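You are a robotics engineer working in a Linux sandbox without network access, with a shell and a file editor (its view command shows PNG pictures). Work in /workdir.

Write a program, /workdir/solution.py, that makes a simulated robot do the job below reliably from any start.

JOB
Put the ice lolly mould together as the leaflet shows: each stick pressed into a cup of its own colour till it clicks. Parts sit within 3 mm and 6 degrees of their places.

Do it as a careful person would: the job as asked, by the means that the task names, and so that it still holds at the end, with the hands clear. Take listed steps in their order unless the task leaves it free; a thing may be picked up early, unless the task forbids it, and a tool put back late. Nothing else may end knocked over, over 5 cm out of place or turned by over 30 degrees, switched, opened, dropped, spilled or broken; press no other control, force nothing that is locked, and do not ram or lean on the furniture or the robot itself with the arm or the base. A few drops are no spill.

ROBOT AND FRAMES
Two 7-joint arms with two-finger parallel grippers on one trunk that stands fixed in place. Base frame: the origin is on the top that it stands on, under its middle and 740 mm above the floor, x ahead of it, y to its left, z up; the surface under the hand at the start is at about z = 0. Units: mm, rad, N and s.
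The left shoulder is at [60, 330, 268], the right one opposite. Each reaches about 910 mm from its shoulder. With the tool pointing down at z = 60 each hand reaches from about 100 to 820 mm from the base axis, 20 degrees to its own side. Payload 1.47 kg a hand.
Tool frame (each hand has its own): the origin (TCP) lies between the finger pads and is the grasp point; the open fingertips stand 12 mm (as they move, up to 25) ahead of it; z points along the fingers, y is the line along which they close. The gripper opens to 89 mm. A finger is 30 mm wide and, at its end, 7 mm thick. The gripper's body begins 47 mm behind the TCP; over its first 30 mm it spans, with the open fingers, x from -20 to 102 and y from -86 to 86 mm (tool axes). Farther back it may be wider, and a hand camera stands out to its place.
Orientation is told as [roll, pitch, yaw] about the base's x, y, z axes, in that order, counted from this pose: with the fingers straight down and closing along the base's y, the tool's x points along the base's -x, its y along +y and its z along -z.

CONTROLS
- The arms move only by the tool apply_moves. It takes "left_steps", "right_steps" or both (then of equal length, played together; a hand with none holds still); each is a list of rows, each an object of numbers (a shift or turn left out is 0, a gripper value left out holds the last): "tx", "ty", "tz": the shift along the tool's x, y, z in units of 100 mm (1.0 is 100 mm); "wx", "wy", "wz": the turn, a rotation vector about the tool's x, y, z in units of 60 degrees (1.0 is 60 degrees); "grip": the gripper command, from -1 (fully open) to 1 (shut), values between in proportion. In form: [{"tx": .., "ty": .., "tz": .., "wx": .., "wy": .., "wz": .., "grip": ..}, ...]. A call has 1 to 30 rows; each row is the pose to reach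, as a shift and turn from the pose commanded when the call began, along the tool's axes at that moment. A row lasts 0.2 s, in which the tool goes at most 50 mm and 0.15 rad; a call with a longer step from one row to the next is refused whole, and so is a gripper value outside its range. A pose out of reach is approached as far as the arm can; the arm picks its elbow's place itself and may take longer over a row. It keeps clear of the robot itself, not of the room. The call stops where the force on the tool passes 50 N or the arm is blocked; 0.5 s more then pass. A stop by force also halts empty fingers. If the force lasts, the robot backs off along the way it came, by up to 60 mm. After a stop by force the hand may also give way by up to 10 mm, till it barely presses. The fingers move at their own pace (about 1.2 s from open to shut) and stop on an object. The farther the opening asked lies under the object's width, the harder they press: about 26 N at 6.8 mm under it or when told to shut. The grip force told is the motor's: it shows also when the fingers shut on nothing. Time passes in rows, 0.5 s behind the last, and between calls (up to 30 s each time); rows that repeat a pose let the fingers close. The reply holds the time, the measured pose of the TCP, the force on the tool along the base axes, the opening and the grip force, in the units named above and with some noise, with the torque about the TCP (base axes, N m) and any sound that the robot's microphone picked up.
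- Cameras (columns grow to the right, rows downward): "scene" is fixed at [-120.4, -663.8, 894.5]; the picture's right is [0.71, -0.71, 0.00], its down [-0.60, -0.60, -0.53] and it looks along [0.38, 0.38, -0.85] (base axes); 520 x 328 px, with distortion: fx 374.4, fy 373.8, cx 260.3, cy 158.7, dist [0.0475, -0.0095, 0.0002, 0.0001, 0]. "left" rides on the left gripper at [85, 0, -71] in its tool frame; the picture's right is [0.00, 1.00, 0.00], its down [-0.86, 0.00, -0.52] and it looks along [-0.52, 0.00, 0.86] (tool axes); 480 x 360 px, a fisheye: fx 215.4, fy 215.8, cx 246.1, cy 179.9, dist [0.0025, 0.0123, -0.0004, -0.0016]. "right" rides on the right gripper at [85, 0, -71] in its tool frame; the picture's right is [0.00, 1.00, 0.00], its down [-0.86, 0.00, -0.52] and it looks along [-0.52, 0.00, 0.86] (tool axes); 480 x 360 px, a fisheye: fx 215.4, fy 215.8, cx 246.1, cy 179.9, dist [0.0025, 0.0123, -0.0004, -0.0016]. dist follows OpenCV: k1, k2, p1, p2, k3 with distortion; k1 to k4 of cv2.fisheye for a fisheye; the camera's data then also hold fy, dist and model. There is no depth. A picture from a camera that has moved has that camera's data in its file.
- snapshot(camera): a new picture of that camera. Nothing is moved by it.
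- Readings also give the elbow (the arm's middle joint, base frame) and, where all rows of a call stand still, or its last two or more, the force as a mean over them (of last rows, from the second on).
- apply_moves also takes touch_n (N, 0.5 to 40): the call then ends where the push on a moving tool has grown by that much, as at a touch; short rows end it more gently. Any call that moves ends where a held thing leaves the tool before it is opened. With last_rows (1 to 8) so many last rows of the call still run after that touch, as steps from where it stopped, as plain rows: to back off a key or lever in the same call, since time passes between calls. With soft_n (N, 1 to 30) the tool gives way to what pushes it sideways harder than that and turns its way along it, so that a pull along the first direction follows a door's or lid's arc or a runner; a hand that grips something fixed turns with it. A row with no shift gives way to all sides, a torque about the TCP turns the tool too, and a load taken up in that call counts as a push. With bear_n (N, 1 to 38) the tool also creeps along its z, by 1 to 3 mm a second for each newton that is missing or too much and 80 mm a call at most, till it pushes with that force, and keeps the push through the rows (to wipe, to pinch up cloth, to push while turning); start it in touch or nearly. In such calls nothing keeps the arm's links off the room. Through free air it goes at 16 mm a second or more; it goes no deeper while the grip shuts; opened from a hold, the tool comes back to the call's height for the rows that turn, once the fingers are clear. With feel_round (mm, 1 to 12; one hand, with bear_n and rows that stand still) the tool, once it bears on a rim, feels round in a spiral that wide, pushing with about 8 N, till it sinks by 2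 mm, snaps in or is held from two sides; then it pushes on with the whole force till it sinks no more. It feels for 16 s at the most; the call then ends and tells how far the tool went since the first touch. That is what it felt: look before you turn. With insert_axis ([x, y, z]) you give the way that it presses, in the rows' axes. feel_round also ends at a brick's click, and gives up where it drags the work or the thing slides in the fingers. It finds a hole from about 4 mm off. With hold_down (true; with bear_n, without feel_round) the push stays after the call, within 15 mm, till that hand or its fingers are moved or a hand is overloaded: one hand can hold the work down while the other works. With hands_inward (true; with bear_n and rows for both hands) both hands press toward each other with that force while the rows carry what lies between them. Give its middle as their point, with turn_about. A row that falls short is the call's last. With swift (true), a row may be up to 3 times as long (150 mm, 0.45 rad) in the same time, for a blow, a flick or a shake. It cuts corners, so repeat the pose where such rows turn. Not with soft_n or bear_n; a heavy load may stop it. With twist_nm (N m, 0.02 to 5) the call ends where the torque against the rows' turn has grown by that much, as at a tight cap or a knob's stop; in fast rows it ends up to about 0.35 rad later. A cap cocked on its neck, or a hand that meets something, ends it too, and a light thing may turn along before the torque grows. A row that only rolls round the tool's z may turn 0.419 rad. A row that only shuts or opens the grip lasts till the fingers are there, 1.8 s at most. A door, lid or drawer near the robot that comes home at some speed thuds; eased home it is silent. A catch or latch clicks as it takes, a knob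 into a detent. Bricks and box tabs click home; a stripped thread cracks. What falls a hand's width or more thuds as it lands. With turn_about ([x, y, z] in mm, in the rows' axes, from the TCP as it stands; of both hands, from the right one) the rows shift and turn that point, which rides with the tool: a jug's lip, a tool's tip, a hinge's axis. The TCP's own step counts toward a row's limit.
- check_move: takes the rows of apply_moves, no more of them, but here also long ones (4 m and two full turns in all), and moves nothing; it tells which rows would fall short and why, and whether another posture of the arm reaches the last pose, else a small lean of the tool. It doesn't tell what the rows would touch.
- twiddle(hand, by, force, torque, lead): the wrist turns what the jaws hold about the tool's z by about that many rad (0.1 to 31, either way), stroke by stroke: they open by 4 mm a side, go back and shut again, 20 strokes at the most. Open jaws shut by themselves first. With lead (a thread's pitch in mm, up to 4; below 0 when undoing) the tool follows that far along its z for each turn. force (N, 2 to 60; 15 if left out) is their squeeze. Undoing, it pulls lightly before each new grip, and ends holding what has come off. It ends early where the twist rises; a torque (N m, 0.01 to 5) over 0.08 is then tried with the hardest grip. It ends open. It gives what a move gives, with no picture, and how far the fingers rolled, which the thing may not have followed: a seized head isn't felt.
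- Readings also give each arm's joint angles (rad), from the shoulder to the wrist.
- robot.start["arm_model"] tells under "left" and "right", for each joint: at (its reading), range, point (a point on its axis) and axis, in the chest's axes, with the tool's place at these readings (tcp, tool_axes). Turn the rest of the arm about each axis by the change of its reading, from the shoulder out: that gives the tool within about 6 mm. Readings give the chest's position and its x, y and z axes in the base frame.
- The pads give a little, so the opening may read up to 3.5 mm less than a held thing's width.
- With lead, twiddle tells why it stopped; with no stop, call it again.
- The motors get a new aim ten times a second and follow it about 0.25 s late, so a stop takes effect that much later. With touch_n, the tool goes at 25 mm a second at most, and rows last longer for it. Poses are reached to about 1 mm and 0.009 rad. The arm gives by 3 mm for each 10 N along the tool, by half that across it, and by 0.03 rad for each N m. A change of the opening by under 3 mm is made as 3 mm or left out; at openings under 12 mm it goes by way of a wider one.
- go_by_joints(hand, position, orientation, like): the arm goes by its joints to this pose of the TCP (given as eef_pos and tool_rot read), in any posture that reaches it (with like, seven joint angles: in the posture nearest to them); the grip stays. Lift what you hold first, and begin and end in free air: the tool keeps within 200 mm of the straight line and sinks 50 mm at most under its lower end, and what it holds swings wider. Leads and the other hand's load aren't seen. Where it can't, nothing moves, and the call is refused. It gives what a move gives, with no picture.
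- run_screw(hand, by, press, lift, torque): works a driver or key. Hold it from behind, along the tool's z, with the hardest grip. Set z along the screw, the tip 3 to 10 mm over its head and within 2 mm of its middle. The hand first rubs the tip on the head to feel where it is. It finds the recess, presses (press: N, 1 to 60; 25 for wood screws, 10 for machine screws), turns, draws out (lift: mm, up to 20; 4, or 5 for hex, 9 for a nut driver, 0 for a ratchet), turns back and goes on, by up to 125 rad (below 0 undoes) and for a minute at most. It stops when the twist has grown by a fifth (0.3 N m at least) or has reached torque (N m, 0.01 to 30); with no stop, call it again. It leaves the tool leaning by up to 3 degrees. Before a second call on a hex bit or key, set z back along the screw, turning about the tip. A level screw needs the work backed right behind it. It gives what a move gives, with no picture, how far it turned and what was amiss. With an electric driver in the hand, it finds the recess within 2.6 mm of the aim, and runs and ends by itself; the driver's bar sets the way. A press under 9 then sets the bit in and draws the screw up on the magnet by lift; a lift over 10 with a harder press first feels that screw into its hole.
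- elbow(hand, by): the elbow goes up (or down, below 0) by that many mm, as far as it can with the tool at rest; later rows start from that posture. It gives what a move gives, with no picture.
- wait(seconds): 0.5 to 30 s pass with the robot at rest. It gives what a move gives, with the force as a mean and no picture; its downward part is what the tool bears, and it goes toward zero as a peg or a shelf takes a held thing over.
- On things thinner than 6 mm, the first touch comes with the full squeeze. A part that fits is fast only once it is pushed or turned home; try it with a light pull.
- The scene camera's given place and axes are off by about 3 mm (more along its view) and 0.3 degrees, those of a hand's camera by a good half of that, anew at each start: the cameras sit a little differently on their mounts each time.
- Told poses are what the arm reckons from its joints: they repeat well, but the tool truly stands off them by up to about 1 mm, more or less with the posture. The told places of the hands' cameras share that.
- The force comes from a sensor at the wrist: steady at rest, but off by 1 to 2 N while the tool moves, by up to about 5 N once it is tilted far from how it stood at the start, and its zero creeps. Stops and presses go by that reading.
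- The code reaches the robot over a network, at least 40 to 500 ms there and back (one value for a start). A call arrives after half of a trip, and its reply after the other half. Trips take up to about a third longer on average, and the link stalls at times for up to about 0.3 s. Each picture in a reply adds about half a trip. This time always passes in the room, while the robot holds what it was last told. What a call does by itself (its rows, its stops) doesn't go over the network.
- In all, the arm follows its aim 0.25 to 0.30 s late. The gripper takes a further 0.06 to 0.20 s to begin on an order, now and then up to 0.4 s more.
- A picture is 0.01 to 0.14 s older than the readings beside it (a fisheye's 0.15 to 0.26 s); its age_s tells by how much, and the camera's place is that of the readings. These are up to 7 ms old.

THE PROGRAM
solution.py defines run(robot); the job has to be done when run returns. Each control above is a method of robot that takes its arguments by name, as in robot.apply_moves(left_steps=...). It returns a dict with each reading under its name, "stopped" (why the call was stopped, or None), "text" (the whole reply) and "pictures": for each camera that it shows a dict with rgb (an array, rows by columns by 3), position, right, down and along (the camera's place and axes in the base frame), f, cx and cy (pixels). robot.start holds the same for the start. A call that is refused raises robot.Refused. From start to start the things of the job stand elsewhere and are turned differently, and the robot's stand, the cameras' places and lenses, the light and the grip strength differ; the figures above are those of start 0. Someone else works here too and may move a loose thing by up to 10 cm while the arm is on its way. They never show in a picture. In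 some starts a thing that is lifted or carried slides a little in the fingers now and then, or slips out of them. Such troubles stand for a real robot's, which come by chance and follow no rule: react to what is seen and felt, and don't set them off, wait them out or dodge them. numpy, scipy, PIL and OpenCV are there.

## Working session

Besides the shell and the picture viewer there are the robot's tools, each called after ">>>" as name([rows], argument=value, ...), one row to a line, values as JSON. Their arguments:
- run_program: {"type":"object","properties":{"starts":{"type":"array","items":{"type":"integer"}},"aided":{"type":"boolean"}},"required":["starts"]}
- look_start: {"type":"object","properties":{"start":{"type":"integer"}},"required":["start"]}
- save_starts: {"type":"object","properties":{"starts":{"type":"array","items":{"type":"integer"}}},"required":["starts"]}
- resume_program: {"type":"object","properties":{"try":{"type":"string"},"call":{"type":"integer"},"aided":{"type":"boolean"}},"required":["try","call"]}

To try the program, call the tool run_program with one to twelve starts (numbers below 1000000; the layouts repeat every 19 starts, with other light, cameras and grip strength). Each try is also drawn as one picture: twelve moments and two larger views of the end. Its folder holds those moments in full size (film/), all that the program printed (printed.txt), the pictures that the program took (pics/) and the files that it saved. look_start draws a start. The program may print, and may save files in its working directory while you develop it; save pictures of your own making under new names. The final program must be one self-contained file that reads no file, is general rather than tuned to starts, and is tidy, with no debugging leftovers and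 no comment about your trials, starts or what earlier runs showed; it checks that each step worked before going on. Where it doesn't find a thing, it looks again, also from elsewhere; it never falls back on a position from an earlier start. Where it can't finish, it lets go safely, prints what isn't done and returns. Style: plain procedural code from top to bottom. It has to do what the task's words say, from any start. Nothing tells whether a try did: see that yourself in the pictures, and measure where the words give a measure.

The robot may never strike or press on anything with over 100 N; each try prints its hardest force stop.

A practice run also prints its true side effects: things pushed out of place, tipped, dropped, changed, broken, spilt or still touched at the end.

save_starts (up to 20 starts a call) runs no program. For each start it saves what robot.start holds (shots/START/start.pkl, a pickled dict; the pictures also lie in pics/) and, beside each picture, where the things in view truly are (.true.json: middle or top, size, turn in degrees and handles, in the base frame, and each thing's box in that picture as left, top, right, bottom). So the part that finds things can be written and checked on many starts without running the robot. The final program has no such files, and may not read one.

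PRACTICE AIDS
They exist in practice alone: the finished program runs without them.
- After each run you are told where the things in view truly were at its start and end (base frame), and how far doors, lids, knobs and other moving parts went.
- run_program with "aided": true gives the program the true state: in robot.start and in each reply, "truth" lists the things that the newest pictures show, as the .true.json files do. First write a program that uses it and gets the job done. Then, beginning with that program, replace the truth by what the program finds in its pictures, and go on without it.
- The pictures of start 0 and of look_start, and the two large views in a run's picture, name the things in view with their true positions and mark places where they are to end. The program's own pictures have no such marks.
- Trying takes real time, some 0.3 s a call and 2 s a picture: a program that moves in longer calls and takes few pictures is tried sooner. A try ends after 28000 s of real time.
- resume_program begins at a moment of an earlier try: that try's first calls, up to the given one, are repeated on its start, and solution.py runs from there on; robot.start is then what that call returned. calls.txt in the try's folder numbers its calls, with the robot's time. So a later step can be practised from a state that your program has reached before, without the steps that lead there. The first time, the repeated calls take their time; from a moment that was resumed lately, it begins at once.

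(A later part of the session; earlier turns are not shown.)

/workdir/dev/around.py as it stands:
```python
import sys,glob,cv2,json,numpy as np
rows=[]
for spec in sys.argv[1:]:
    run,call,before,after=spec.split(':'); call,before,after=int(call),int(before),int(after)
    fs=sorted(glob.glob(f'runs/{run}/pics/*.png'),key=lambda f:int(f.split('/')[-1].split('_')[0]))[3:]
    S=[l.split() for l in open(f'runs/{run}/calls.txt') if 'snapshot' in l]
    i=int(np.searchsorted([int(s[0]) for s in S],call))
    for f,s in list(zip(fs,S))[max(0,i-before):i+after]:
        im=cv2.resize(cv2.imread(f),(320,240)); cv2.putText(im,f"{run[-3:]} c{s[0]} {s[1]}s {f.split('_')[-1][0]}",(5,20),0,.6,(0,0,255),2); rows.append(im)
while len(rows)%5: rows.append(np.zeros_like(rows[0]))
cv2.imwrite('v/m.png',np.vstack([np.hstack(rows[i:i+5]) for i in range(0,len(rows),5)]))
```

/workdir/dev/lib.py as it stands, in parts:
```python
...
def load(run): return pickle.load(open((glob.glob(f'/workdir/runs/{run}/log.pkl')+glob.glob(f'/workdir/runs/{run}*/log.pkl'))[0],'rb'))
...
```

>>> run_program(starts=[212,213,214,215,216,217,218,219,225,227,229,230])

```text
start 212: the program ran to its end; ended at 1227 s after 618 calls; force stops 0; side effects: none; picture: runs/046_start212/film.png
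truly, at the start (base frame, mm): lolly rack middle [254.0, -203.0, 30.0], turned -177.0 degrees; purple lolly cup middle [267.0, -67.0, 46.0], turned 113.0 degrees; orange lolly cup middle [328.0, 40.0, 46.0], turned -84.0 degrees; green lolly cup middle [241.0, 103.0, 46.0], turned -84.0 degrees; green lolly cup middle [322.0, -58.0, 46.0], turned 108.0 degrees; orange lolly cup middle [122.0, 11.0, 14.0], turned -111.0 degrees; purple lolly cup middle [321.0, 111.0, 46.0], turned -84.0 degrees; purple lolly stick middle [322.0, -455.0, 55.0], turned -90.0 degrees; orange lolly stick middle [242.0, -383.0, 55.0], turned -90.0 degrees; green lolly stick middle [282.0, -572.0, 18.0], turned -10.0 degrees; green lolly stick middle [375.0, -356.0, 22.0], turned -156.0 degrees; orange lolly stick middle [352.0, -553.0, 26.0], turned 126.0 degrees; purple lolly stick middle [264.0, -458.0, 53.0], turned -19.0 degrees; lolly mould leaflet middle [538.0, -156.0, 133.0], turned -89.0 degrees; lolly stick board middle [282.0, -455.0, 28.0], turned -90.0 degrees; lolly cup board middle [288.0, 36.0, 4.0], turned -84.0 degrees
truly, at the end (base frame, mm): lolly rack middle [256.0, -204.0, 30.0], turned -178.0 degrees; purple lolly cup middle [318.0, -170.0, 46.0], turned 2.0 degrees; orange lolly cup middle [257.0, -236.0, 46.0], turned -178.0 degrees; green lolly cup middle [319.0, -235.0, 46.0], turned 1.0 degrees; green lolly cup middle [193.0, -174.0, 46.0], turned 2.0 degrees; orange lolly cup middle [256.0, -173.0, 46.0], turned 1.0 degrees; purple lolly cup middle [196.0, -238.0, 46.0], turned 2.0 degrees; purple lolly stick middle [196.0, -238.0, 76.0], turned 2.0 degrees; orange lolly stick middle [258.0, -236.0, 76.0], turned 2.0 degrees; green lolly stick middle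 [193.0, -174.0, 76.0], turned 2.0 degrees; green lolly stick middle [319.0, -235.0, 76.0], turned 2.0 degrees; orange lolly stick middle [255.0, -173.0, 76.0], turned -179.0 degrees; purple lolly stick middle [318.0, -170.0, 75.0], turned 2.0 degrees; lolly stick board middle [282.0, -455.0, 28.0], turned -90.0 degrees; blue school t-shirt middle [500.0, 224.0, 32.0], its own corners (two of the hem, then the upper outer ends) [[421.0, 220.0, 1.0], [493.0, 228.0, 1.0], [549.0, 126.0, 1.0], [445.0, 301.0, 1.0]], the middle of its top edge [584.0, 202.0, 5.0], 20% lying open
The mould is put together.

start 213: the program ran to its end; ended at 746 s after 436 calls; force stops 0; side effects: none; picture: runs/046_start213/film.png
truly, at the start (base frame, mm): lolly rack middle [295.0, -194.0, 30.0], turned -138.0 degrees; purple lolly cup middle [242.0, -27.0, 46.0], turned -90.0 degrees; orange lolly cup middle [380.0, -3.0, 38.0], turned -108.0 degrees; green lolly cup middle [209.0, 114.0, 46.0], turned -2.0 degrees; green lolly cup middle [306.0, -3.0, 46.0], turned -72.0 degrees; orange lolly cup middle [242.0, 45.0, 46.0], turned -90.0 degrees; purple lolly cup middle [322.0, 117.0, 46.0], turned -90.0 degrees; purple lolly stick middle [313.0, -462.0, 55.0], turned -87.0 degrees; orange lolly stick middle [267.0, -420.0, 26.0], turned 20.0 degrees; green lolly stick middle [183.0, -548.0, 22.0], turned -5.0 degrees; green lolly stick middle [359.0, -369.0, 22.0], turned 157.0 degrees; orange lolly stick middle [317.0, -534.0, 55.0], turned -87.0 degrees; purple lolly stick middle [233.0, -466.0, 55.0], turned -87.0 degrees; lolly mould leaflet middle [560.0, -263.0, 133.0], turned -88.0 degrees; lolly cup board middle [282.0, 45.0, 4.0], turned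 -90.0 degrees; blue school t-shirt middle [500.0, 224.0, 32.0], its own corners (two of the hem, then the upper outer ends) [[421.0, 219.0, 1.0], [493.0, 228.0, 1.0], [549.0, 126.0, 1.0], [445.0, 301.0, 1.0]], the middle of its top edge [584.0, 202.0, 5.0], 20% lying open
truly, at the end (base frame, mm): lolly rack middle [297.0, -196.0, 30.0], turned -139.0 degrees; purple lolly cup middle [323.0, -131.0, 46.0], turned -139.0 degrees; orange lolly cup middle [318.0, -220.0, 46.0], turned -139.0 degrees; green lolly cup middle [229.0, -213.0, 46.0], turned 41.0 degrees; green lolly cup middle [365.0, -180.0, 46.0], turned 41.0 degrees; orange lolly cup middle [276.0, -172.0, 46.0], turned -139.0 degrees; purple lolly cup middle [271.0, -261.0, 46.0], turned -140.0 degrees; purple lolly stick middle [272.0, -261.0, 76.0], turned 40.0 degrees; orange lolly stick middle [276.0, -172.0, 75.0], turned -139.0 degrees; green lolly stick middle [366.0, -180.0, 76.0], turned 41.0 degrees; green lolly stick middle [229.0, -213.0, 76.0], turned -139.0 degrees; orange lolly stick middle [318.0, -220.0, 76.0], turned 41.0 degrees; purple lolly stick middle [324.0, -131.0, 76.0], turned 40.0 degrees; lolly stick board middle [273.0, -464.0, 28.0], turned -87.0 degrees; blue school t-shirt middle [500.0, 224.0, 32.0], its own corners (two of the hem, then the upper outer ends) [[421.0, 219.0, 1.0], [493.0, 228.0, 1.0], [549.0, 126.0, 1.0], [445.0, 301.0, 1.0]], the middle of its top edge [584.0, 202.0, 5.0], 20% lying open
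The mould is put together.

start 214: the program ran to its end; ended at 723 s after 438 calls; force stops 0; side effects: none; picture: runs/046_start214/film.png
truly, at the start (base frame, mm): lolly rack middle [316.0, -186.0, 30.0], turned -11.0 degrees; purple lolly cup middle [221.0, -25.0, 46.0], turned -93.0 degrees; orange lolly cup middle [305.0, 8.0, 46.0], turned 11.0 degrees; green lolly cup middle [227.0, 116.0, 46.0], turned 105.0 degrees; green lolly cup middle [327.0, -59.0, 46.0], turned 72.0 degrees; orange lolly cup middle [387.0, -60.0, 38.0], turned -86.0 degrees; purple lolly cup middle [322.0, 117.0, 46.0], turned -90.0 degrees; purple lolly stick middle [283.0, -444.0, 26.0], turned 161.0 degrees; orange lolly stick middle [220.0, -398.0, 53.0], turned 0.0 degrees; green lolly stick middle [210.0, -588.0, 18.0], turned -130.0 degrees; green lolly stick middle [373.0, -402.0, 22.0], turned -166.0 degrees; orange lolly stick middle [342.0, -518.0, 54.0], turned -145.0 degrees; purple lolly stick middle [242.0, -455.0, 55.0], turned -90.0 degrees; lolly mould leaflet middle [555.0, -153.0, 133.0], turned -90.0 degrees; lolly cup board middle [282.0, 45.0, 4.0], turned -90.0 degrees; blue school t-shirt middle [500.0, 224.0, 32.0], its own corners (two of the hem, then the upper outer ends) [[421.0, 219.0, 1.0], [493.0, 228.0, 1.0], [549.0, 126.0, 1.0], [445.0, 301.0, 1.0]], the middle of its top edge [584.0, 202.0, 5.0], 20% lying open
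truly, at the end (base frame, mm): lolly rack middle [313.0, -186.0, 30.0], turned -11.0 degrees; purple lolly cup middle [380.0, -167.0, 46.0], turned -11.0 degrees; orange lolly cup middle [306.0, -218.0, 46.0], turned -11.0 degrees; green lolly cup middle [367.0, -230.0, 46.0], turned -11.0 degrees; green lolly cup middle [259.0, -143.0, 46.0], turned 169.0 degrees; orange lolly cup middle [320.0, -154.0, 46.0], turned -11.0 degrees; purple lolly cup middle [246.0, -206.0, 46.0], turned 169.0 degrees; purple lolly stick middle [246.0, -205.0, 76.0], turned 169.0 degrees; orange lolly stick middle [306.0, -218.0, 75.0], turned 169.0 degrees; green lolly stick middle [259.0, -143.0, 76.0], turned 169.0 degrees; green lolly stick middle [368.0, -230.0, 75.0], turned 169.0 degrees; orange lolly stick middle [320.0, -154.0, 76.0], turned 169.0 degrees; purple lolly stick middle [381.0, -167.0, 76.0], turned 169.0 degrees; lolly stick board middle [281.0, -455.0, 28.0], turned -90.0 degrees; blue school t-shirt middle [500.0, 224.0, 32.0], its own corners (two of the hem, then the upper outer ends) [[421.0, 219.0, 1.0], [493.0, 228.0, 1.0], [549.0, 126.0, 1.0], [445.0, 301.0, 1.0]], the middle of its top edge [584.0, 202.0, 5.0], 20% lying open
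The mould is put together.

start 215: the program ran to its end; ended at 1047 s after 529 calls; force stops 0; side effects: none; picture: runs/046_start215/film.png
truly, at the start (base frame, mm): lolly rack middle [252.0, -216.0, 30.0], turned 81.0 degrees; purple lolly cup middle [264.0, -29.0, 46.0], turned -114.0 degrees; orange lolly cup middle [346.0, -48.0, 46.0], turned 92.0 degrees; green lolly cup middle [209.0, -43.0, 46.0], turned -87.0 degrees; green lolly cup middle [382.0, 36.0, 38.0], turned -7.0 degrees; orange lolly cup middle [259.0, 47.0, 46.0], turned 56.0 degrees; purple lolly cup middle [322.0, 117.0, 46.0], turned -90.0 degrees; purple lolly stick middle [376.0, -490.0, 21.0], turned -34.0 degrees; orange lolly stick middle [260.0, -380.0, 54.0], turned -56.0 degrees; green lolly stick middle [182.0, -558.0, 18.0], turned -164.0 degrees; green lolly stick middle [322.0, -383.0, 55.0], turned -90.0 degrees; orange lolly stick middle [350.0, -588.0, 18.0], turned -38.0 degrees; purple lolly stick middle [282.0, -466.0, 26.0], turned 175.0 degrees; lolly cup board middle [282.0, 45.0, 4.0], turned -90.0 degrees; lolly mould leaflet middle [559.0, -138.0, 133.0], turned -85.0 degrees
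truly, at the end (base frame, mm): lolly rack middle [254.0, -211.0, 30.0], turned 81.0 degrees; purple lolly cup middle [232.0, -146.0, 46.0], turned -99.0 degrees; orange lolly cup middle [286.0, -216.0, 46.0], turned 81.0 degrees; green lolly cup middle [214.0, -267.0, 46.0], turned 81.0 degrees; green lolly cup middle [295.0, -155.0, 46.0], turned -99.0 degrees; orange lolly cup middle [223.0, -207.0, 46.0], turned 81.0 degrees; purple lolly cup middle [276.0, -278.0, 46.0], turned 81.0 degrees; purple lolly stick middle [276.0, -278.0, 76.0], turned 81.0 degrees; orange lolly stick middle [286.0, -217.0, 76.0], turned -99.0 degrees; green lolly stick middle [214.0, -267.0, 76.0], turned -99.0 degrees; green lolly stick middle [295.0, -155.0, 76.0], turned -99.0 degrees; orange lolly stick middle [223.0, -207.0, 76.0], turned -98.0 degrees; purple lolly stick middle [232.0, -146.0, 76.0], turned 81.0 degrees; lolly stick board middle [282.0, -455.0, 28.0], turned -90.0 degrees; blue school t-shirt middle [500.0, 224.0, 32.0], its own corners (two of the hem, then the upper outer ends) [[421.0, 220.0, 1.0], [493.0, 228.0, 1.0], [549.0, 126.0, 1.0], [445.0, 301.0, 1.0]], the middle of its top edge [584.0, 202.0, 5.0], 20% lying open
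The mould is put together.

start 216: the program ran to its end; ended at 863 s after 502 calls; force stops 0; side effects: none; picture: runs/046_start216/film.png
truly, at the start (base frame, mm): lolly rack middle [248.0, -238.0, 30.0], turned -3.0 degrees; purple lolly cup middle [245.0, -31.0, 46.0], turned -85.0 degrees; orange lolly cup middle [207.0, 34.0, 46.0], turned 76.0 degrees; green lolly cup middle [234.0, 112.0, 46.0], turned -85.0 degrees; green lolly cup middle [315.0, -45.0, 46.0], turned 105.0 degrees; orange lolly cup middle [382.0, -66.0, 38.0], turned 144.0 degrees; purple lolly cup middle [314.0, 119.0, 46.0], turned -85.0 degrees; purple lolly stick middle [331.0, -474.0, 55.0], turned -98.0 degrees; orange lolly stick middle [262.0, -392.0, 55.0], turned -98.0 degrees; green lolly stick middle [200.0, -551.0, 24.0], turned -141.0 degrees; green lolly stick middle [341.0, -402.0, 55.0], turned -98.0 degrees; orange lolly stick middle [364.0, -565.0, 24.0], turned -10.0 degrees; purple lolly stick middle [252.0, -463.0, 55.0], turned -98.0 degrees; lolly cup board middle [279.0, 44.0, 4.0], turned -85.0 degrees; lolly mould leaflet middle [535.0, -242.0, 133.0], turned -90.0 degrees; lolly stick board middle [292.0, -468.0, 28.0], turned -98.0 degrees
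truly, at the end (base frame, mm): lolly rack middle [247.0, -236.0, 30.0], turned -4.0 degrees; purple lolly cup middle [311.0, -208.0, 46.0], turned -3.0 degrees; orange lolly cup middle [249.0, -204.0, 46.0], turned -3.0 degrees; green lolly cup middle [188.0, -200.0, 46.0], turned 176.0 degrees; green lolly cup middle [307.0, -273.0, 46.0], turned 176.0 degrees; orange lolly cup middle [245.0, -269.0, 46.0], turned 176.0 degrees; purple lolly cup middle [184.0, -264.0, 46.0], turned 176.0 degrees; purple lolly stick middle [312.0, -208.0, 76.0], turned -3.0 degrees; orange lolly stick middle [249.0, -204.0, 76.0], turned 177.0 degrees; green lolly stick middle [307.0, -273.0, 75.0], turned 177.0 degrees; green lolly stick middle [188.0, -200.0, 76.0], turned 177.0 degrees; orange lolly stick middle [245.0, -269.0, 75.0], turned 176.0 degrees; purple lolly stick middle [184.0, -264.0, 76.0], turned -4.0 degrees; lolly stick board middle [292.0, -468.0, 28.0], turned -98.0 degrees; blue school t-shirt middle [500.0, 224.0, 32.0], its own corners (two of the hem, then the upper outer ends) [[421.0, 219.0, 1.0], [493.0, 228.0, 1.0], [549.0, 126.0, 1.0], [445.0, 301.0, 1.0]], the middle of its top edge [584.0, 202.0, 5.0], 20% lying open
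The mould is put together.

start 217: the program ran to its end; ended at 890 s after 495 calls; force stops 0; side effects: none; picture: runs/046_start217/film.png
truly, at the start (base frame, mm): lolly rack middle [264.0, -177.0, 30.0], turned 1.0 degrees; purple lolly cup middle [253.0, 16.0, 46.0], turned 164.0 degrees; orange lolly cup middle [322.0, 45.0, 46.0], turned -90.0 degrees; green lolly cup middle [386.0, 74.0, 38.0], turned 68.0 degrees; green lolly cup middle [281.0, -50.0, 46.0], turned -1.0 degrees; orange lolly cup middle [375.0, -67.0, 38.0], turned 93.0 degrees; purple lolly cup middle [280.0, 115.0, 46.0], turned 79.0 degrees; purple lolly stick middle [350.0, -458.0, 51.0], turned 152.0 degrees; orange lolly stick middle [281.0, -355.0, 26.0], turned -143.0 degrees; green lolly stick middle [248.0, -530.0, 55.0], turned -88.0 degrees; green lolly stick middle [383.0, -377.0, 18.0], turned 160.0 degrees; orange lolly stick middle [372.0, -575.0, 22.0], turned -48.0 degrees; purple lolly stick middle [263.0, -442.0, 54.0], turned 5.0 degrees; lolly mould leaflet middle [541.0, -136.0, 133.0], turned -93.0 degrees; lolly cup board middle [282.0, 45.0, 4.0], turned -90.0 degrees; lolly stick board middle [285.0, -456.0, 28.0], turned -88.0 degrees
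truly, at the end (base frame, mm): lolly rack middle [258.0, -175.0, 30.0], turned 1.0 degrees; purple lolly cup middle [319.0, -142.0, 46.0], turned -179.0 degrees; orange lolly cup middle [257.0, -142.0, 46.0], turned 1.0 degrees; green lolly cup middle [195.0, -144.0, 46.0], turned -179.0 degrees; green lolly cup middle [321.0, -205.0, 46.0], turned 1.0 degrees; orange lolly cup middle [258.0, -207.0, 46.0], turned -179.0 degrees; purple lolly cup middle [196.0, -207.0, 46.0], turned 1.0 degrees; purple lolly stick middle [319.0, -142.0, 75.0], turned -179.0 degrees; orange lolly stick middle [257.0, -142.0, 76.0], turned -179.0 degrees; green lolly stick middle [321.0, -205.0, 76.0], turned 1.0 degrees; green lolly stick middle [196.0, -144.0, 76.0], turned 1.0 degrees; orange lolly stick middle [259.0, -207.0, 76.0], turned -180.0 degrees; purple lolly stick middle [196.0, -207.0, 76.0], turned 1.0 degrees; lolly stick board middle [285.0, -456.0, 28.0], turned -88.0 degrees; blue school t-shirt middle [500.0, 224.0, 32.0], its own corners (two of the hem, then the upper outer ends) [[421.0, 219.0, 1.0], [493.0, 228.0, 1.0], [549.0, 126.0, 1.0], [445.0, 301.0, 1.0]], the middle of its top edge [584.0, 202.0, 5.0], 20% lying open
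The mould is put together.

start 218: the program ran to its end; ended at 741 s after 435 calls; force stops 0; side effects: none; picture: runs/046_start218/film.png
truly, at the start (base frame, mm): lolly rack middle [292.0, -140.0, 30.0], turned 170.0 degrees; purple lolly cup middle [314.0, 7.0, 46.0], turned -42.0 degrees; orange lolly cup middle [241.0, 6.0, 46.0], turned -177.0 degrees; green lolly cup middle [231.0, 141.0, 46.0], turned -14.0 degrees; green lolly cup middle [384.0, 154.0, 38.0], turned 91.0 degrees; orange lolly cup middle [270.0, 86.0, 46.0], turned -5.0 degrees; purple lolly cup middle [335.0, 165.0, 46.0], turned -94.0 degrees; purple lolly stick middle [378.0, -409.0, 21.0], turned -27.0 degrees; orange lolly stick middle [242.0, -333.0, 55.0], turned -90.0 degrees; green lolly stick middle [188.0, -397.0, 22.0], turned -165.0 degrees; green lolly stick middle [322.0, -333.0, 55.0], turned -90.0 degrees; orange lolly stick middle [336.0, -473.0, 54.0], turned -103.0 degrees; purple lolly stick middle [281.0, -408.0, 26.0], turned -23.0 degrees; lolly mould leaflet middle [552.0, -115.0, 133.0], turned -84.0 degrees; lolly cup board middle [290.0, 95.0, 4.0], turned -94.0 degrees; dial middle [800.0, -190.0, 208.0], turned to 0.0 degrees (shut 0.0, open 355.0)
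truly, at the end (base frame, mm): lolly rack middle [291.0, -137.0, 30.0], turned 169.0 degrees; purple lolly cup middle [357.0, -118.0, 46.0], turned -11.0 degrees; orange lolly cup middle [297.0, -105.0, 46.0], turned 169.0 degrees; green lolly cup middle [235.0, -94.0, 46.0], turned -11.0 degrees; green lolly cup middle [346.0, -180.0, 46.0], turned 169.0 degrees; orange lolly cup middle [285.0, -168.0, 46.0], turned -11.0 degrees; purple lolly cup middle [224.0, -157.0, 46.0], turned -10.0 degrees; purple lolly stick middle [357.0, -118.0, 76.0], turned 169.0 degrees; orange lolly stick middle [285.0, -168.0, 76.0], turned -11.0 degrees; green lolly stick middle [346.0, -180.0, 75.0], turned 169.0 degrees; green lolly stick middle [236.0, -94.0, 76.0], turned -11.0 degrees; orange lolly stick middle [297.0, -105.0, 76.0], turned -11.0 degrees; purple lolly stick middle [224.0, -157.0, 75.0], turned -10.0 degrees; lolly stick board middle [281.0, -406.0, 28.0], turned -91.0 degrees; blue school t-shirt middle [500.0, 274.0, 32.0], its own corners (two of the hem, then the upper outer ends) [[421.0, 269.0, 1.0], [493.0, 278.0, 1.0], [549.0, 176.0, 1.0], [445.0, 351.0, 1.0]], the middle of its top edge [584.0, 252.0, 5.0], 20% lying open
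truly, parts that move: dial turns from 0 (shut) to 355 (open) degrees: 0 at the start, 0 to 0 on the way, 0 at the end
The mould is put together.

start 219: the program ran to its end; ended at 821 s after 457 calls; force stops 0; side effects: none; picture: runs/046_start219/film.png
truly, at the start (base frame, mm): lolly rack middle [267.0, -161.0, 30.0], turned 179.0 degrees; purple lolly cup middle [222.0, 54.0, 46.0], turned -99.0 degrees; orange lolly cup middle [312.0, 113.0, 46.0], turned -99.0 degrees; green lolly cup middle [385.0, 156.0, 38.0], turned -14.0 degrees; green lolly cup middle [362.0, 32.0, 38.0], turned -134.0 degrees; orange lolly cup middle [233.0, 126.0, 46.0], turned -99.0 degrees; purple lolly cup middle [323.0, 184.0, 46.0], turned -99.0 degrees; purple lolly stick middle [307.0, -355.0, 55.0], turned -90.0 degrees; orange lolly stick middle [227.0, -283.0, 55.0], turned -90.0 degrees; green lolly stick middle [258.0, -449.0, 26.0], turned 127.0 degrees; green lolly stick middle [307.0, -283.0, 55.0], turned -90.0 degrees; orange lolly stick middle [361.0, -484.0, 18.0], turned 82.0 degrees; purple lolly stick middle [227.0, -355.0, 55.0], turned -90.0 degrees; lolly mould leaflet middle [521.0, -158.0, 133.0], turned -94.0 degrees; dial middle [800.0, -140.0, 208.0], turned to 0.0 degrees (shut 0.0, open 355.0); kitchen timer middle [800.0, -140.0, 177.0], turned 0.0 degrees
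truly, at the end (base frame, mm): lolly rack middle [265.0, -158.0, 30.0], turned 179.0 degrees; purple lolly cup middle [328.0, -127.0, 46.0], turned -1.0 degrees; orange lolly cup middle [266.0, -125.0, 46.0], turned -1.0 degrees; green lolly cup middle [326.0, -191.0, 46.0], turned -1.0 degrees; green lolly cup middle [203.0, -125.0, 46.0], turned -1.0 degrees; orange lolly cup middle [264.0, -190.0, 46.0], turned -1.0 degrees; purple lolly cup middle [202.0, -188.0, 46.0], turned 179.0 degrees; purple lolly stick middle [328.0, -127.0, 76.0], turned 179.0 degrees; orange lolly stick middle [266.0, -125.0, 76.0], turned 179.0 degrees; green lolly stick middle [326.0, -192.0, 75.0], turned 179.0 degrees; green lolly stick middle [203.0, -125.0, 76.0], turned -1.0 degrees; orange lolly stick middle [264.0, -190.0, 76.0], turned 179.0 degrees; purple lolly stick middle [203.0, -188.0, 75.0], turned -1.0 degrees; blue school t-shirt middle [500.0, 324.0, 32.0], its own corners (two of the hem, then the upper outer ends) [[421.0, 319.0, 1.0], [493.0, 328.0, 1.0], [549.0, 226.0, 1.0], [445.0, 401.0, 1.0]], the middle of its top edge [584.0, 302.0, 5.0], 20% lying open; lolly stick board middle [267.0, -355.0, 28.0], turned -90.0 degrees; lolly cup board middle [273.0, 119.0, 4.0], turned -99.0 degrees
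truly, parts that move: dial turns from 0 (shut) to 355 (open) degrees: 0 at the start, 0 to 0 on the way, 0 at the end
The mould is put together.

start 225: the program ran to its end; ended at 889 s after 488 calls; force stops 0; side effects: none; picture: runs/046_start225/film.png
truly, at the start (base frame, mm): lolly rack middle [269.0, -226.0, 30.0], turned 166.0 degrees; purple lolly cup middle [185.0, -17.0, 46.0], turned -96.0 degrees; orange lolly cup middle [366.0, 48.0, 14.0], turned 109.0 degrees; green lolly cup middle [321.0, -54.0, 38.0], turned -112.0 degrees; green lolly cup middle [249.0, 1.0, 46.0], turned -63.0 degrees; orange lolly cup middle [166.0, 55.0, 46.0], turned 89.0 degrees; purple lolly cup middle [313.0, 107.0, 46.0], turned -104.0 degrees; purple lolly stick middle [230.0, -448.0, 27.0], turned -94.0 degrees; orange lolly stick middle [189.0, -386.0, 55.0], turned -91.0 degrees; green lolly stick middle [120.0, -518.0, 18.0], turned 159.0 degrees; green lolly stick middle [269.0, -388.0, 55.0], turned -91.0 degrees; orange lolly stick middle [297.0, -547.0, 26.0], turned 137.0 degrees; purple lolly stick middle [186.0, -458.0, 55.0], turned -87.0 degrees; lolly mould leaflet middle [499.0, -245.0, 133.0], turned -90.0 degrees; blue school t-shirt middle [450.0, 224.0, 32.0], its own corners (two of the hem, then the upper outer ends) [[371.0, 219.0, 1.0], [443.0, 228.0, 1.0], [499.0, 126.0, 1.0], [395.0, 301.0, 1.0]], the middle of its top edge [534.0, 202.0, 5.0], 20% lying open; lolly cup board middle [233.0, 51.0, 4.0], turned -96.0 degrees
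truly, at the end (base frame, mm): lolly rack middle [271.0, -225.0, 30.0], turned 167.0 degrees; purple lolly cup middle [203.0, -242.0, 46.0], turned -13.0 degrees; orange lolly cup middle [263.0, -257.0, 46.0], turned -13.0 degrees; green lolly cup middle [218.0, -180.0, 46.0], turned 167.0 degrees; green lolly cup middle [324.0, -271.0, 46.0], turned 167.0 degrees; orange lolly cup middle [278.0, -194.0, 46.0], turned 167.0 degrees; purple lolly cup middle [339.0, -208.0, 46.0], turned -13.0 degrees; purple lolly stick middle [203.0, -242.0, 75.0], turned -14.0 degrees; orange lolly stick middle [278.0, -194.0, 76.0], turned -13.0 degrees; green lolly stick middle [324.0, -271.0, 75.0], turned 167.0 degrees; green lolly stick middle [218.0, -180.0, 76.0], turned 167.0 degrees; orange lolly stick middle [263.0, -257.0, 75.0], turned 167.0 degrees; purple lolly stick middle [339.0, -208.0, 76.0], turned -13.0 degrees; lolly stick board middle [227.0, -459.0, 28.0], turned -91.0 degrees; blue school t-shirt middle [450.0, 224.0, 32.0], its own corners (two of the hem, then the upper outer ends) [[371.0, 219.0, 1.0], [443.0, 228.0, 1.0], [499.0, 126.0, 1.0], [395.0, 301.0, 1.0]], the middle of its top edge [534.0, 202.0, 5.0], 20% lying open
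truly, parts that move: dial turns from 0 (shut) to 355 (open) degrees: 0 at the start, 0 to 0 on the way, 0 at the end
The mould is put together.

start 227: the program ran to its end; ended at 918 s after 424 calls; force stops 0; side effects: none; picture: runs/046_start227/film.png
truly, at the start (base frame, mm): lolly rack middle [329.0, -197.0, 30.0], turned -93.0 degrees; purple lolly cup middle [220.0, -60.0, 46.0], turned -75.0 degrees; orange lolly cup middle [377.0, -27.0, 38.0], turned -112.0 degrees; green lolly cup middle [242.0, 117.0, 46.0], turned -90.0 degrees; green lolly cup middle [306.0, 51.0, 46.0], turned -81.0 degrees; orange lolly cup middle [223.0, 37.0, 46.0], turned 147.0 degrees; purple lolly cup middle [322.0, 117.0, 46.0], turned -90.0 degrees; purple lolly stick middle [267.0, -491.0, 27.0], turned -81.0 degrees; orange lolly stick middle [282.0, -334.0, 23.0], turned -87.0 degrees; green lolly stick middle [195.0, -555.0, 26.0], turned -120.0 degrees; green lolly stick middle [314.0, -387.0, 55.0], turned -92.0 degrees; orange lolly stick middle [288.0, -564.0, 26.0], turned -93.0 degrees; purple lolly stick middle [231.0, -456.0, 55.0], turned -94.0 degrees; lolly cup board middle [282.0, 45.0, 4.0], turned -90.0 degrees; lolly mould leaflet middle [523.0, -207.0, 133.0], turned -90.0 degrees; lolly stick board middle [272.0, -458.0, 28.0], turned -92.0 degrees
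truly, at the end (base frame, mm): lolly rack middle [330.0, -194.0, 30.0], turned -93.0 degrees; purple lolly cup middle [359.0, -257.0, 46.0], turned -93.0 degrees; orange lolly cup middle [362.0, -196.0, 46.0], turned -93.0 degrees; green lolly cup middle [294.0, -255.0, 46.0], turned -93.0 degrees; green lolly cup middle [365.0, -134.0, 46.0], turned -93.0 degrees; orange lolly cup middle [299.0, -193.0, 46.0], turned 87.0 degrees; purple lolly cup middle [302.0, -130.0, 46.0], turned -94.0 degrees; purple lolly stick middle [302.0, -131.0, 76.0], turned -93.0 degrees; orange lolly stick middle [362.0, -197.0, 76.0], turned -93.0 degrees; green lolly stick middle [294.0, -255.0, 75.0], turned 87.0 degrees; green lolly stick middle [365.0, -134.0, 76.0], turned 87.0 degrees; orange lolly stick middle [299.0, -193.0, 75.0], turned 87.0 degrees; purple lolly stick middle [359.0, -257.0, 76.0], turned -93.0 degrees; lolly stick board middle [272.0, -457.0, 28.0], turned -92.0 degrees; blue school t-shirt middle [500.0, 224.0, 32.0], its own corners (two of the hem, then the upper outer ends) [[421.0, 220.0, 1.0], [493.0, 228.0, 1.0], [549.0, 126.0, 1.0], [445.0, 301.0, 1.0]], the middle of its top edge [584.0, 202.0, 5.0], 20% lying open
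truly, parts that move: dial turns from 0 (shut) to 355 (open) degrees: 0 at the start, 0 to 0 on the way, 0 at the end
The mould is put together.

start 229: the program ran to its end; ended at 626 s after 368 calls; force stops 0; side effects: none; picture: runs/046_start229/film.png
truly, at the start (base frame, mm): lolly rack middle [266.0, -192.0, 30.0], turned -18.0 degrees; purple lolly cup middle [240.0, -1.0, 46.0], turned -66.0 degrees; orange lolly cup middle [318.0, 40.0, 46.0], turned -93.0 degrees; green lolly cup middle [233.0, 66.0, 46.0], turned -5.0 degrees; green lolly cup middle [313.0, -32.0, 46.0], turned -93.0 degrees; orange lolly cup middle [386.0, -44.0, 38.0], turned -40.0 degrees; purple lolly cup middle [322.0, 112.0, 46.0], turned -93.0 degrees; purple lolly stick middle [328.0, -459.0, 55.0], turned -95.0 degrees; orange lolly stick middle [255.0, -380.0, 55.0], turned -95.0 degrees; green lolly stick middle [242.0, -524.0, 55.0], turned -95.0 degrees; green lolly stick middle [334.0, -387.0, 55.0], turned -95.0 degrees; orange lolly stick middle [376.0, -553.0, 18.0], turned 111.0 degrees; purple lolly stick middle [249.0, -452.0, 55.0], turned -95.0 degrees; lolly mould leaflet middle [539.0, -153.0, 133.0], turned -92.0 degrees; lolly cup board middle [278.0, 43.0, 4.0], turned -93.0 degrees; lolly stick board middle [288.0, -455.0, 28.0], turned -95.0 degrees
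truly, at the end (base frame, mm): lolly rack middle [265.0, -188.0, 30.0], turned -18.0 degrees; purple lolly cup middle [334.0, -176.0, 46.0], turned -18.0 degrees; orange lolly cup middle [255.0, -219.0, 46.0], turned 162.0 degrees; green lolly cup middle [314.0, -237.0, 46.0], turned -18.0 degrees; green lolly cup middle [216.0, -138.0, 46.0], turned -18.0 degrees; orange lolly cup middle [274.0, -157.0, 46.0], turned -18.0 degrees; purple lolly cup middle [196.0, -199.0, 46.0], turned 163.0 degrees; purple lolly stick middle [334.0, -176.0, 75.0], turned -18.0 degrees; orange lolly stick middle [274.0, -157.0, 76.0], turned 162.0 degrees; green lolly stick middle [314.0, -237.0, 76.0], turned -18.0 degrees; green lolly stick middle [216.0, -138.0, 76.0], turned 162.0 degrees; orange lolly stick middle [255.0, -219.0, 75.0], turned 162.0 degrees; purple lolly stick middle [196.0, -199.0, 76.0], turned 163.0 degrees; lolly stick board middle [288.0, -455.0, 28.0], turned -95.0 degrees; blue school t-shirt middle [500.0, 224.0, 32.0], its own corners (two of the hem, then the upper outer ends) [[421.0, 219.0, 1.0], [493.0, 228.0, 1.0], [549.0, 126.0, 1.0], [445.0, 301.0, 1.0]], the middle of its top edge [584.0, 202.0, 5.0], 20% lying open
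The mould is put together.

start 230: the program ran to its end; ended at 1185 s after 527 calls; force stops 0; side effects: none; picture: runs/046_start230/film.png
truly, at the start (base frame, mm): lolly rack middle [292.0, -184.0, 30.0], turned 9.0 degrees; purple lolly cup middle [218.0, -24.0, 46.0], turned -10.0 degrees; orange lolly cup middle [401.0, 80.0, 14.0], turned 99.0 degrees; green lolly cup middle [256.0, 112.0, 46.0], turned 28.0 degrees; green lolly cup middle [337.0, -13.0, 46.0], turned 77.0 degrees; orange lolly cup middle [242.0, 45.0, 46.0], turned -90.0 degrees; purple lolly cup middle [351.0, 118.0, 46.0], turned 73.0 degrees; purple lolly stick middle [341.0, -442.0, 54.0], turned -179.0 degrees; orange lolly stick middle [186.0, -436.0, 18.0], turned -93.0 degrees; green lolly stick middle [177.0, -509.0, 18.0], turned 164.0 degrees; green lolly stick middle [374.0, -372.0, 22.0], turned 3.0 degrees; orange lolly stick middle [282.0, -542.0, 26.0], turned 153.0 degrees; purple lolly stick middle [242.0, -455.0, 55.0], turned -90.0 degrees; lolly mould leaflet middle [546.0, -162.0, 133.0], turned -88.0 degrees; lolly stick board middle [282.0, -455.0, 28.0], turned -90.0 degrees; lolly cup board middle [282.0, 45.0, 4.0], turned -90.0 degrees
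truly, at the end (base frame, mm): lolly rack middle [291.0, -185.0, 30.0], turned 8.0 degrees; purple lolly cup middle [349.0, -144.0, 46.0], turned -172.0 degrees; orange lolly cup middle [287.0, -153.0, 46.0], turned -172.0 degrees; green lolly cup middle [226.0, -162.0, 46.0], turned -172.0 degrees; green lolly cup middle [357.0, -208.0, 46.0], turned -172.0 degrees; orange lolly cup middle [296.0, -217.0, 46.0], turned 8.0 degrees; purple lolly cup middle [235.0, -225.0, 46.0], turned 8.0 degrees; purple lolly stick middle [235.0, -225.0, 76.0], turned -172.0 degrees; orange lolly stick middle [297.0, -217.0, 76.0], turned 8.0 degrees; green lolly stick middle [226.0, -162.0, 76.0], turned -172.0 degrees; green lolly stick middle [358.0, -208.0, 76.0], turned -172.0 degrees; orange lolly stick middle [287.0, -153.0, 76.0], turned -172.0 degrees; purple lolly stick middle [349.0, -144.0, 75.0], turned -172.0 degrees; lolly stick board middle [282.0, -454.0, 28.0], turned -90.0 degrees; blue school t-shirt middle [500.0, 224.0, 32.0], its own corners (two of the hem, then the upper outer ends) [[421.0, 220.0, 1.0], [493.0, 228.0, 1.0], [549.0, 126.0, 1.0], [445.0, 301.0, 1.0]], the middle of its top edge [584.0, 202.0, 5.0], 20% lying open
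truly, parts that move: dial turns from 0 (shut) to 355 (open) degrees: 0 at the start, 0 to 0 on the way, 0 at the end
The mould is put together.
```

```bash
cd /workdir && python - <<'E'
import glob,json,numpy as np
for d in sorted(glob.glob('runs/046_*')):
    fs=sorted(glob.glob(d+'/pics/*.json'),key=lambda f:int(f.split('/')[-1].split('_')[0]))[3:]
    L=[l.split() for l in open(d+'/calls.txt')]; S=[l for l in L if l[3]=='snapshot']
    firsts=[np.array((185+x,130+y,330+z)) for x,y,z in ((0,0,0),(70,60,20),(-30,-60,60),(110,-20,60))]
    sv=[s[0] for f,s in zip(fs,S) if 'left' in f and min(np.linalg.norm(np.array(json.load(open(f))['position'])-e) for e in firsts)<8]
    print(d[-3:],'waits',[l[0] for l in L if l[3]=='wait'],'surveys at',sv)
E
md5sum solution.py runs/046_start212/solution.py
```

```text
212 waits ['290', '479'] surveys at ['5', '296', '485']
213 waits [] surveys at ['5']
214 waits [] surveys at ['5']
215 waits ['447'] surveys at ['5', '450']
216 waits [] surveys at ['5']
217 waits [] surveys at ['5']
218 waits [] surveys at ['5']
219 waits [] surveys at ['6', '382']
225 waits ['362'] surveys at ['5', '368']
227 waits [] surveys at ['5']
229 waits [] surveys at ['5']
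230 waits [] surveys at ['5', '412']
98a00aef15bde001e65d1769323609c4  solution.py
98a00aef15bde001e65d1769323609c4  runs/046_start212/solution.py
```

View /workdir/runs/046_start212/film.png

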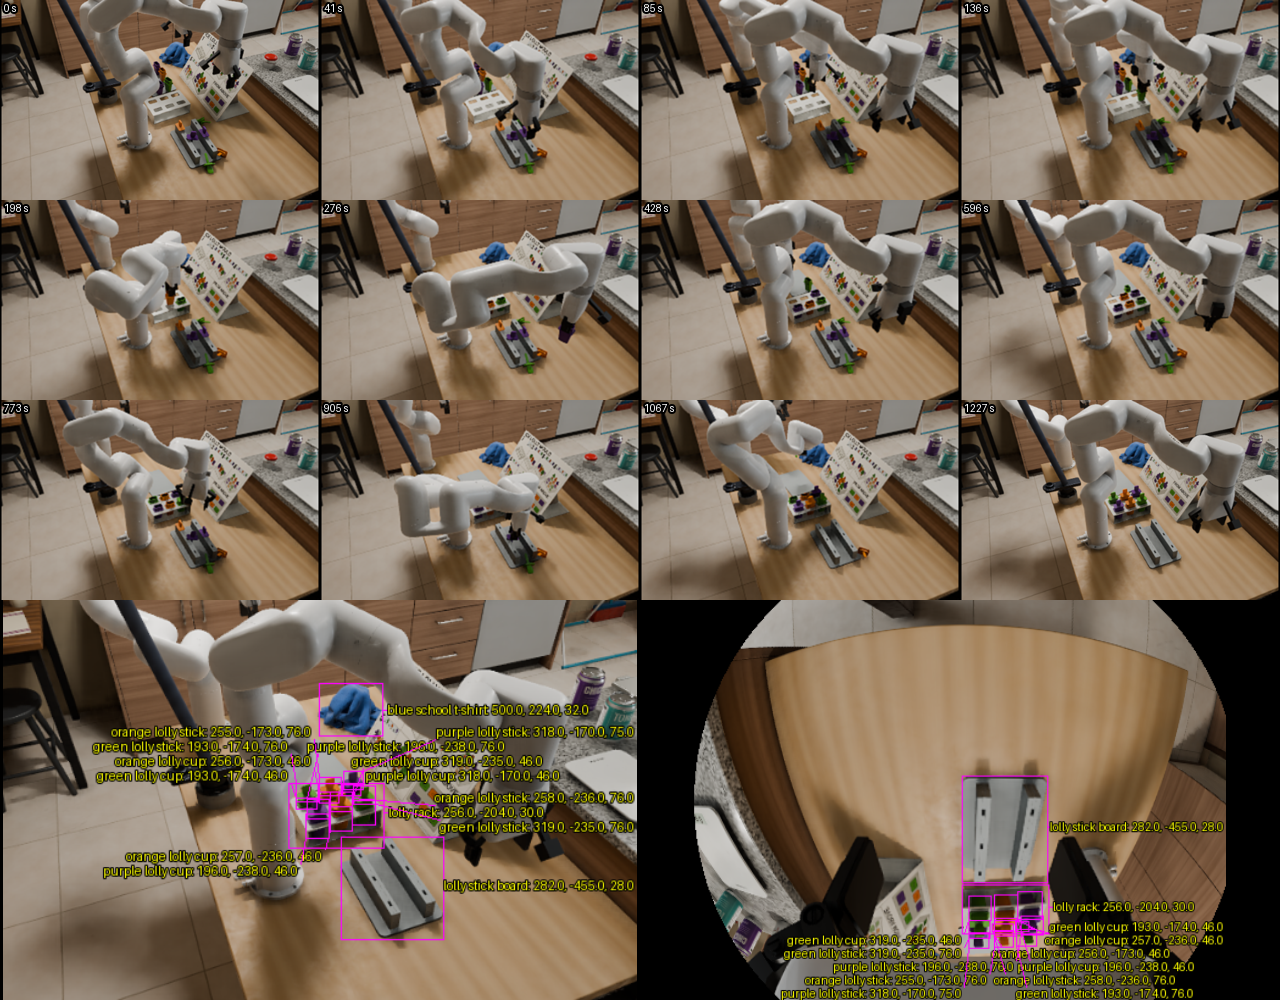

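```bash
cd /workdir && python dev/around.py 046_start212:290:2:3 046_start212:479:2:3 046_start215:447:2:3 046_start225:362:2:3 046_start219:381:3:2 046_start230:411:3:2; sed -n 366,382p runs/046_start219/calls.txt | tr '\n' ';'; echo; sed -n 396,412p runs/046_start230/calls.txt | tr '\n' ';'
```

```text
366 672.2 s apply_moves;367 672.3 s snapshot;368 679.1 s check_move;369 679.3 s check_move;370 679.4 s check_move;371 684.3 s apply_moves;372 687.0 s apply_moves;373 690.4 s apply_moves;374 691.9 s apply_moves;375 693.1 s apply_moves;376 694.6 s apply_moves;377 694.7 s check_move;378 696.6 s apply_moves;379 696.8 s check_move;380 702.5 s apply_moves;381 703.7 s apply_moves;382 703.8 s snapshot;
396 893.2 s apply_moves;397 895.1 s apply_moves;398 897.1 s apply_moves;399 898.6 s apply_moves;400 899.1 s snapshot;401 908.0 s check_move;402 912.8 s apply_moves;403 916.7 s apply_moves;404 918.5 s apply_moves;405 920.2 s apply_moves;406 922.2 s apply_moves;407 922.7 s check_move;408 927.6 s apply_moves;409 934.8 s go_by_joints;410 935.4 s check_move;411 938.8 s apply_moves;412 939.3 s snapshot;
```

View /workdir/v/m.png

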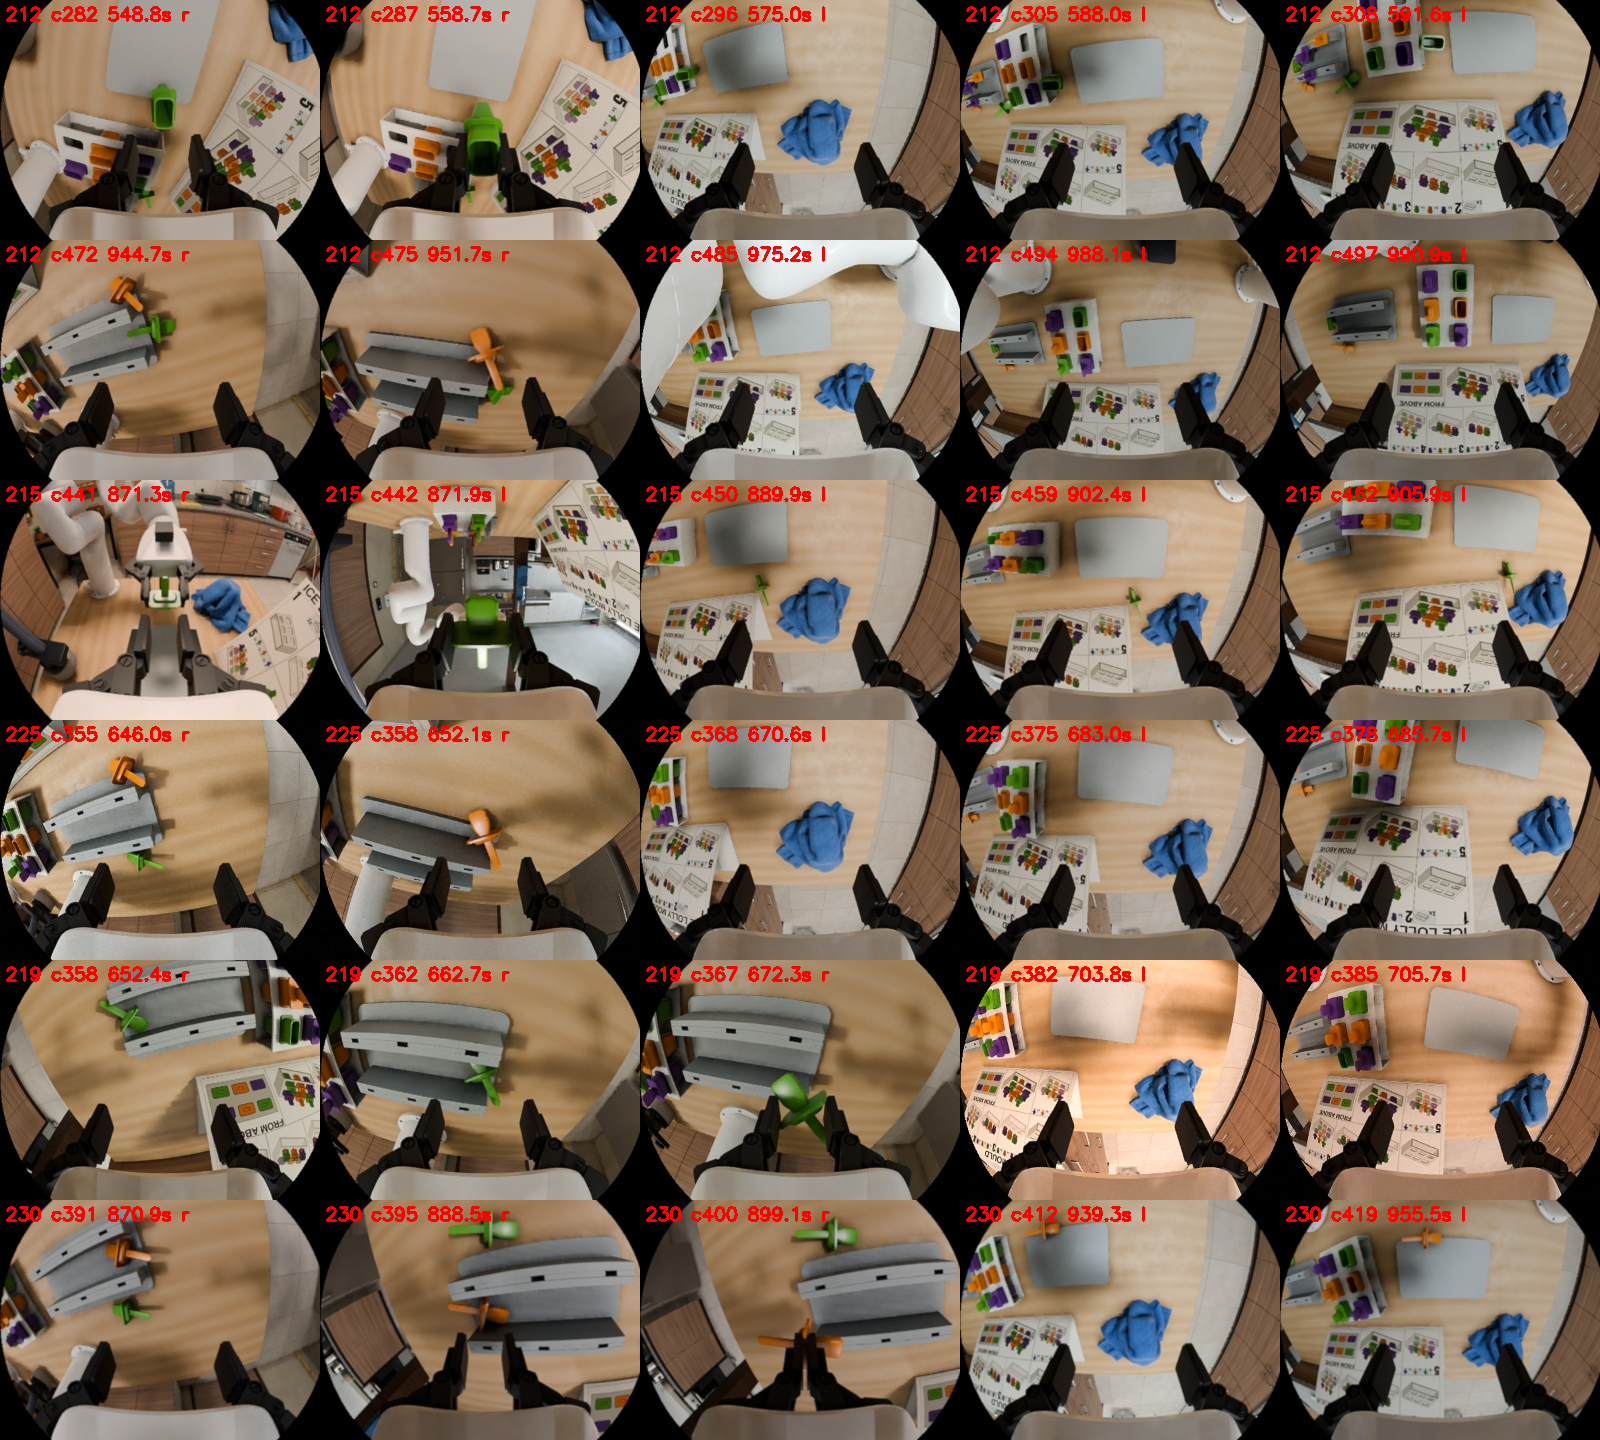

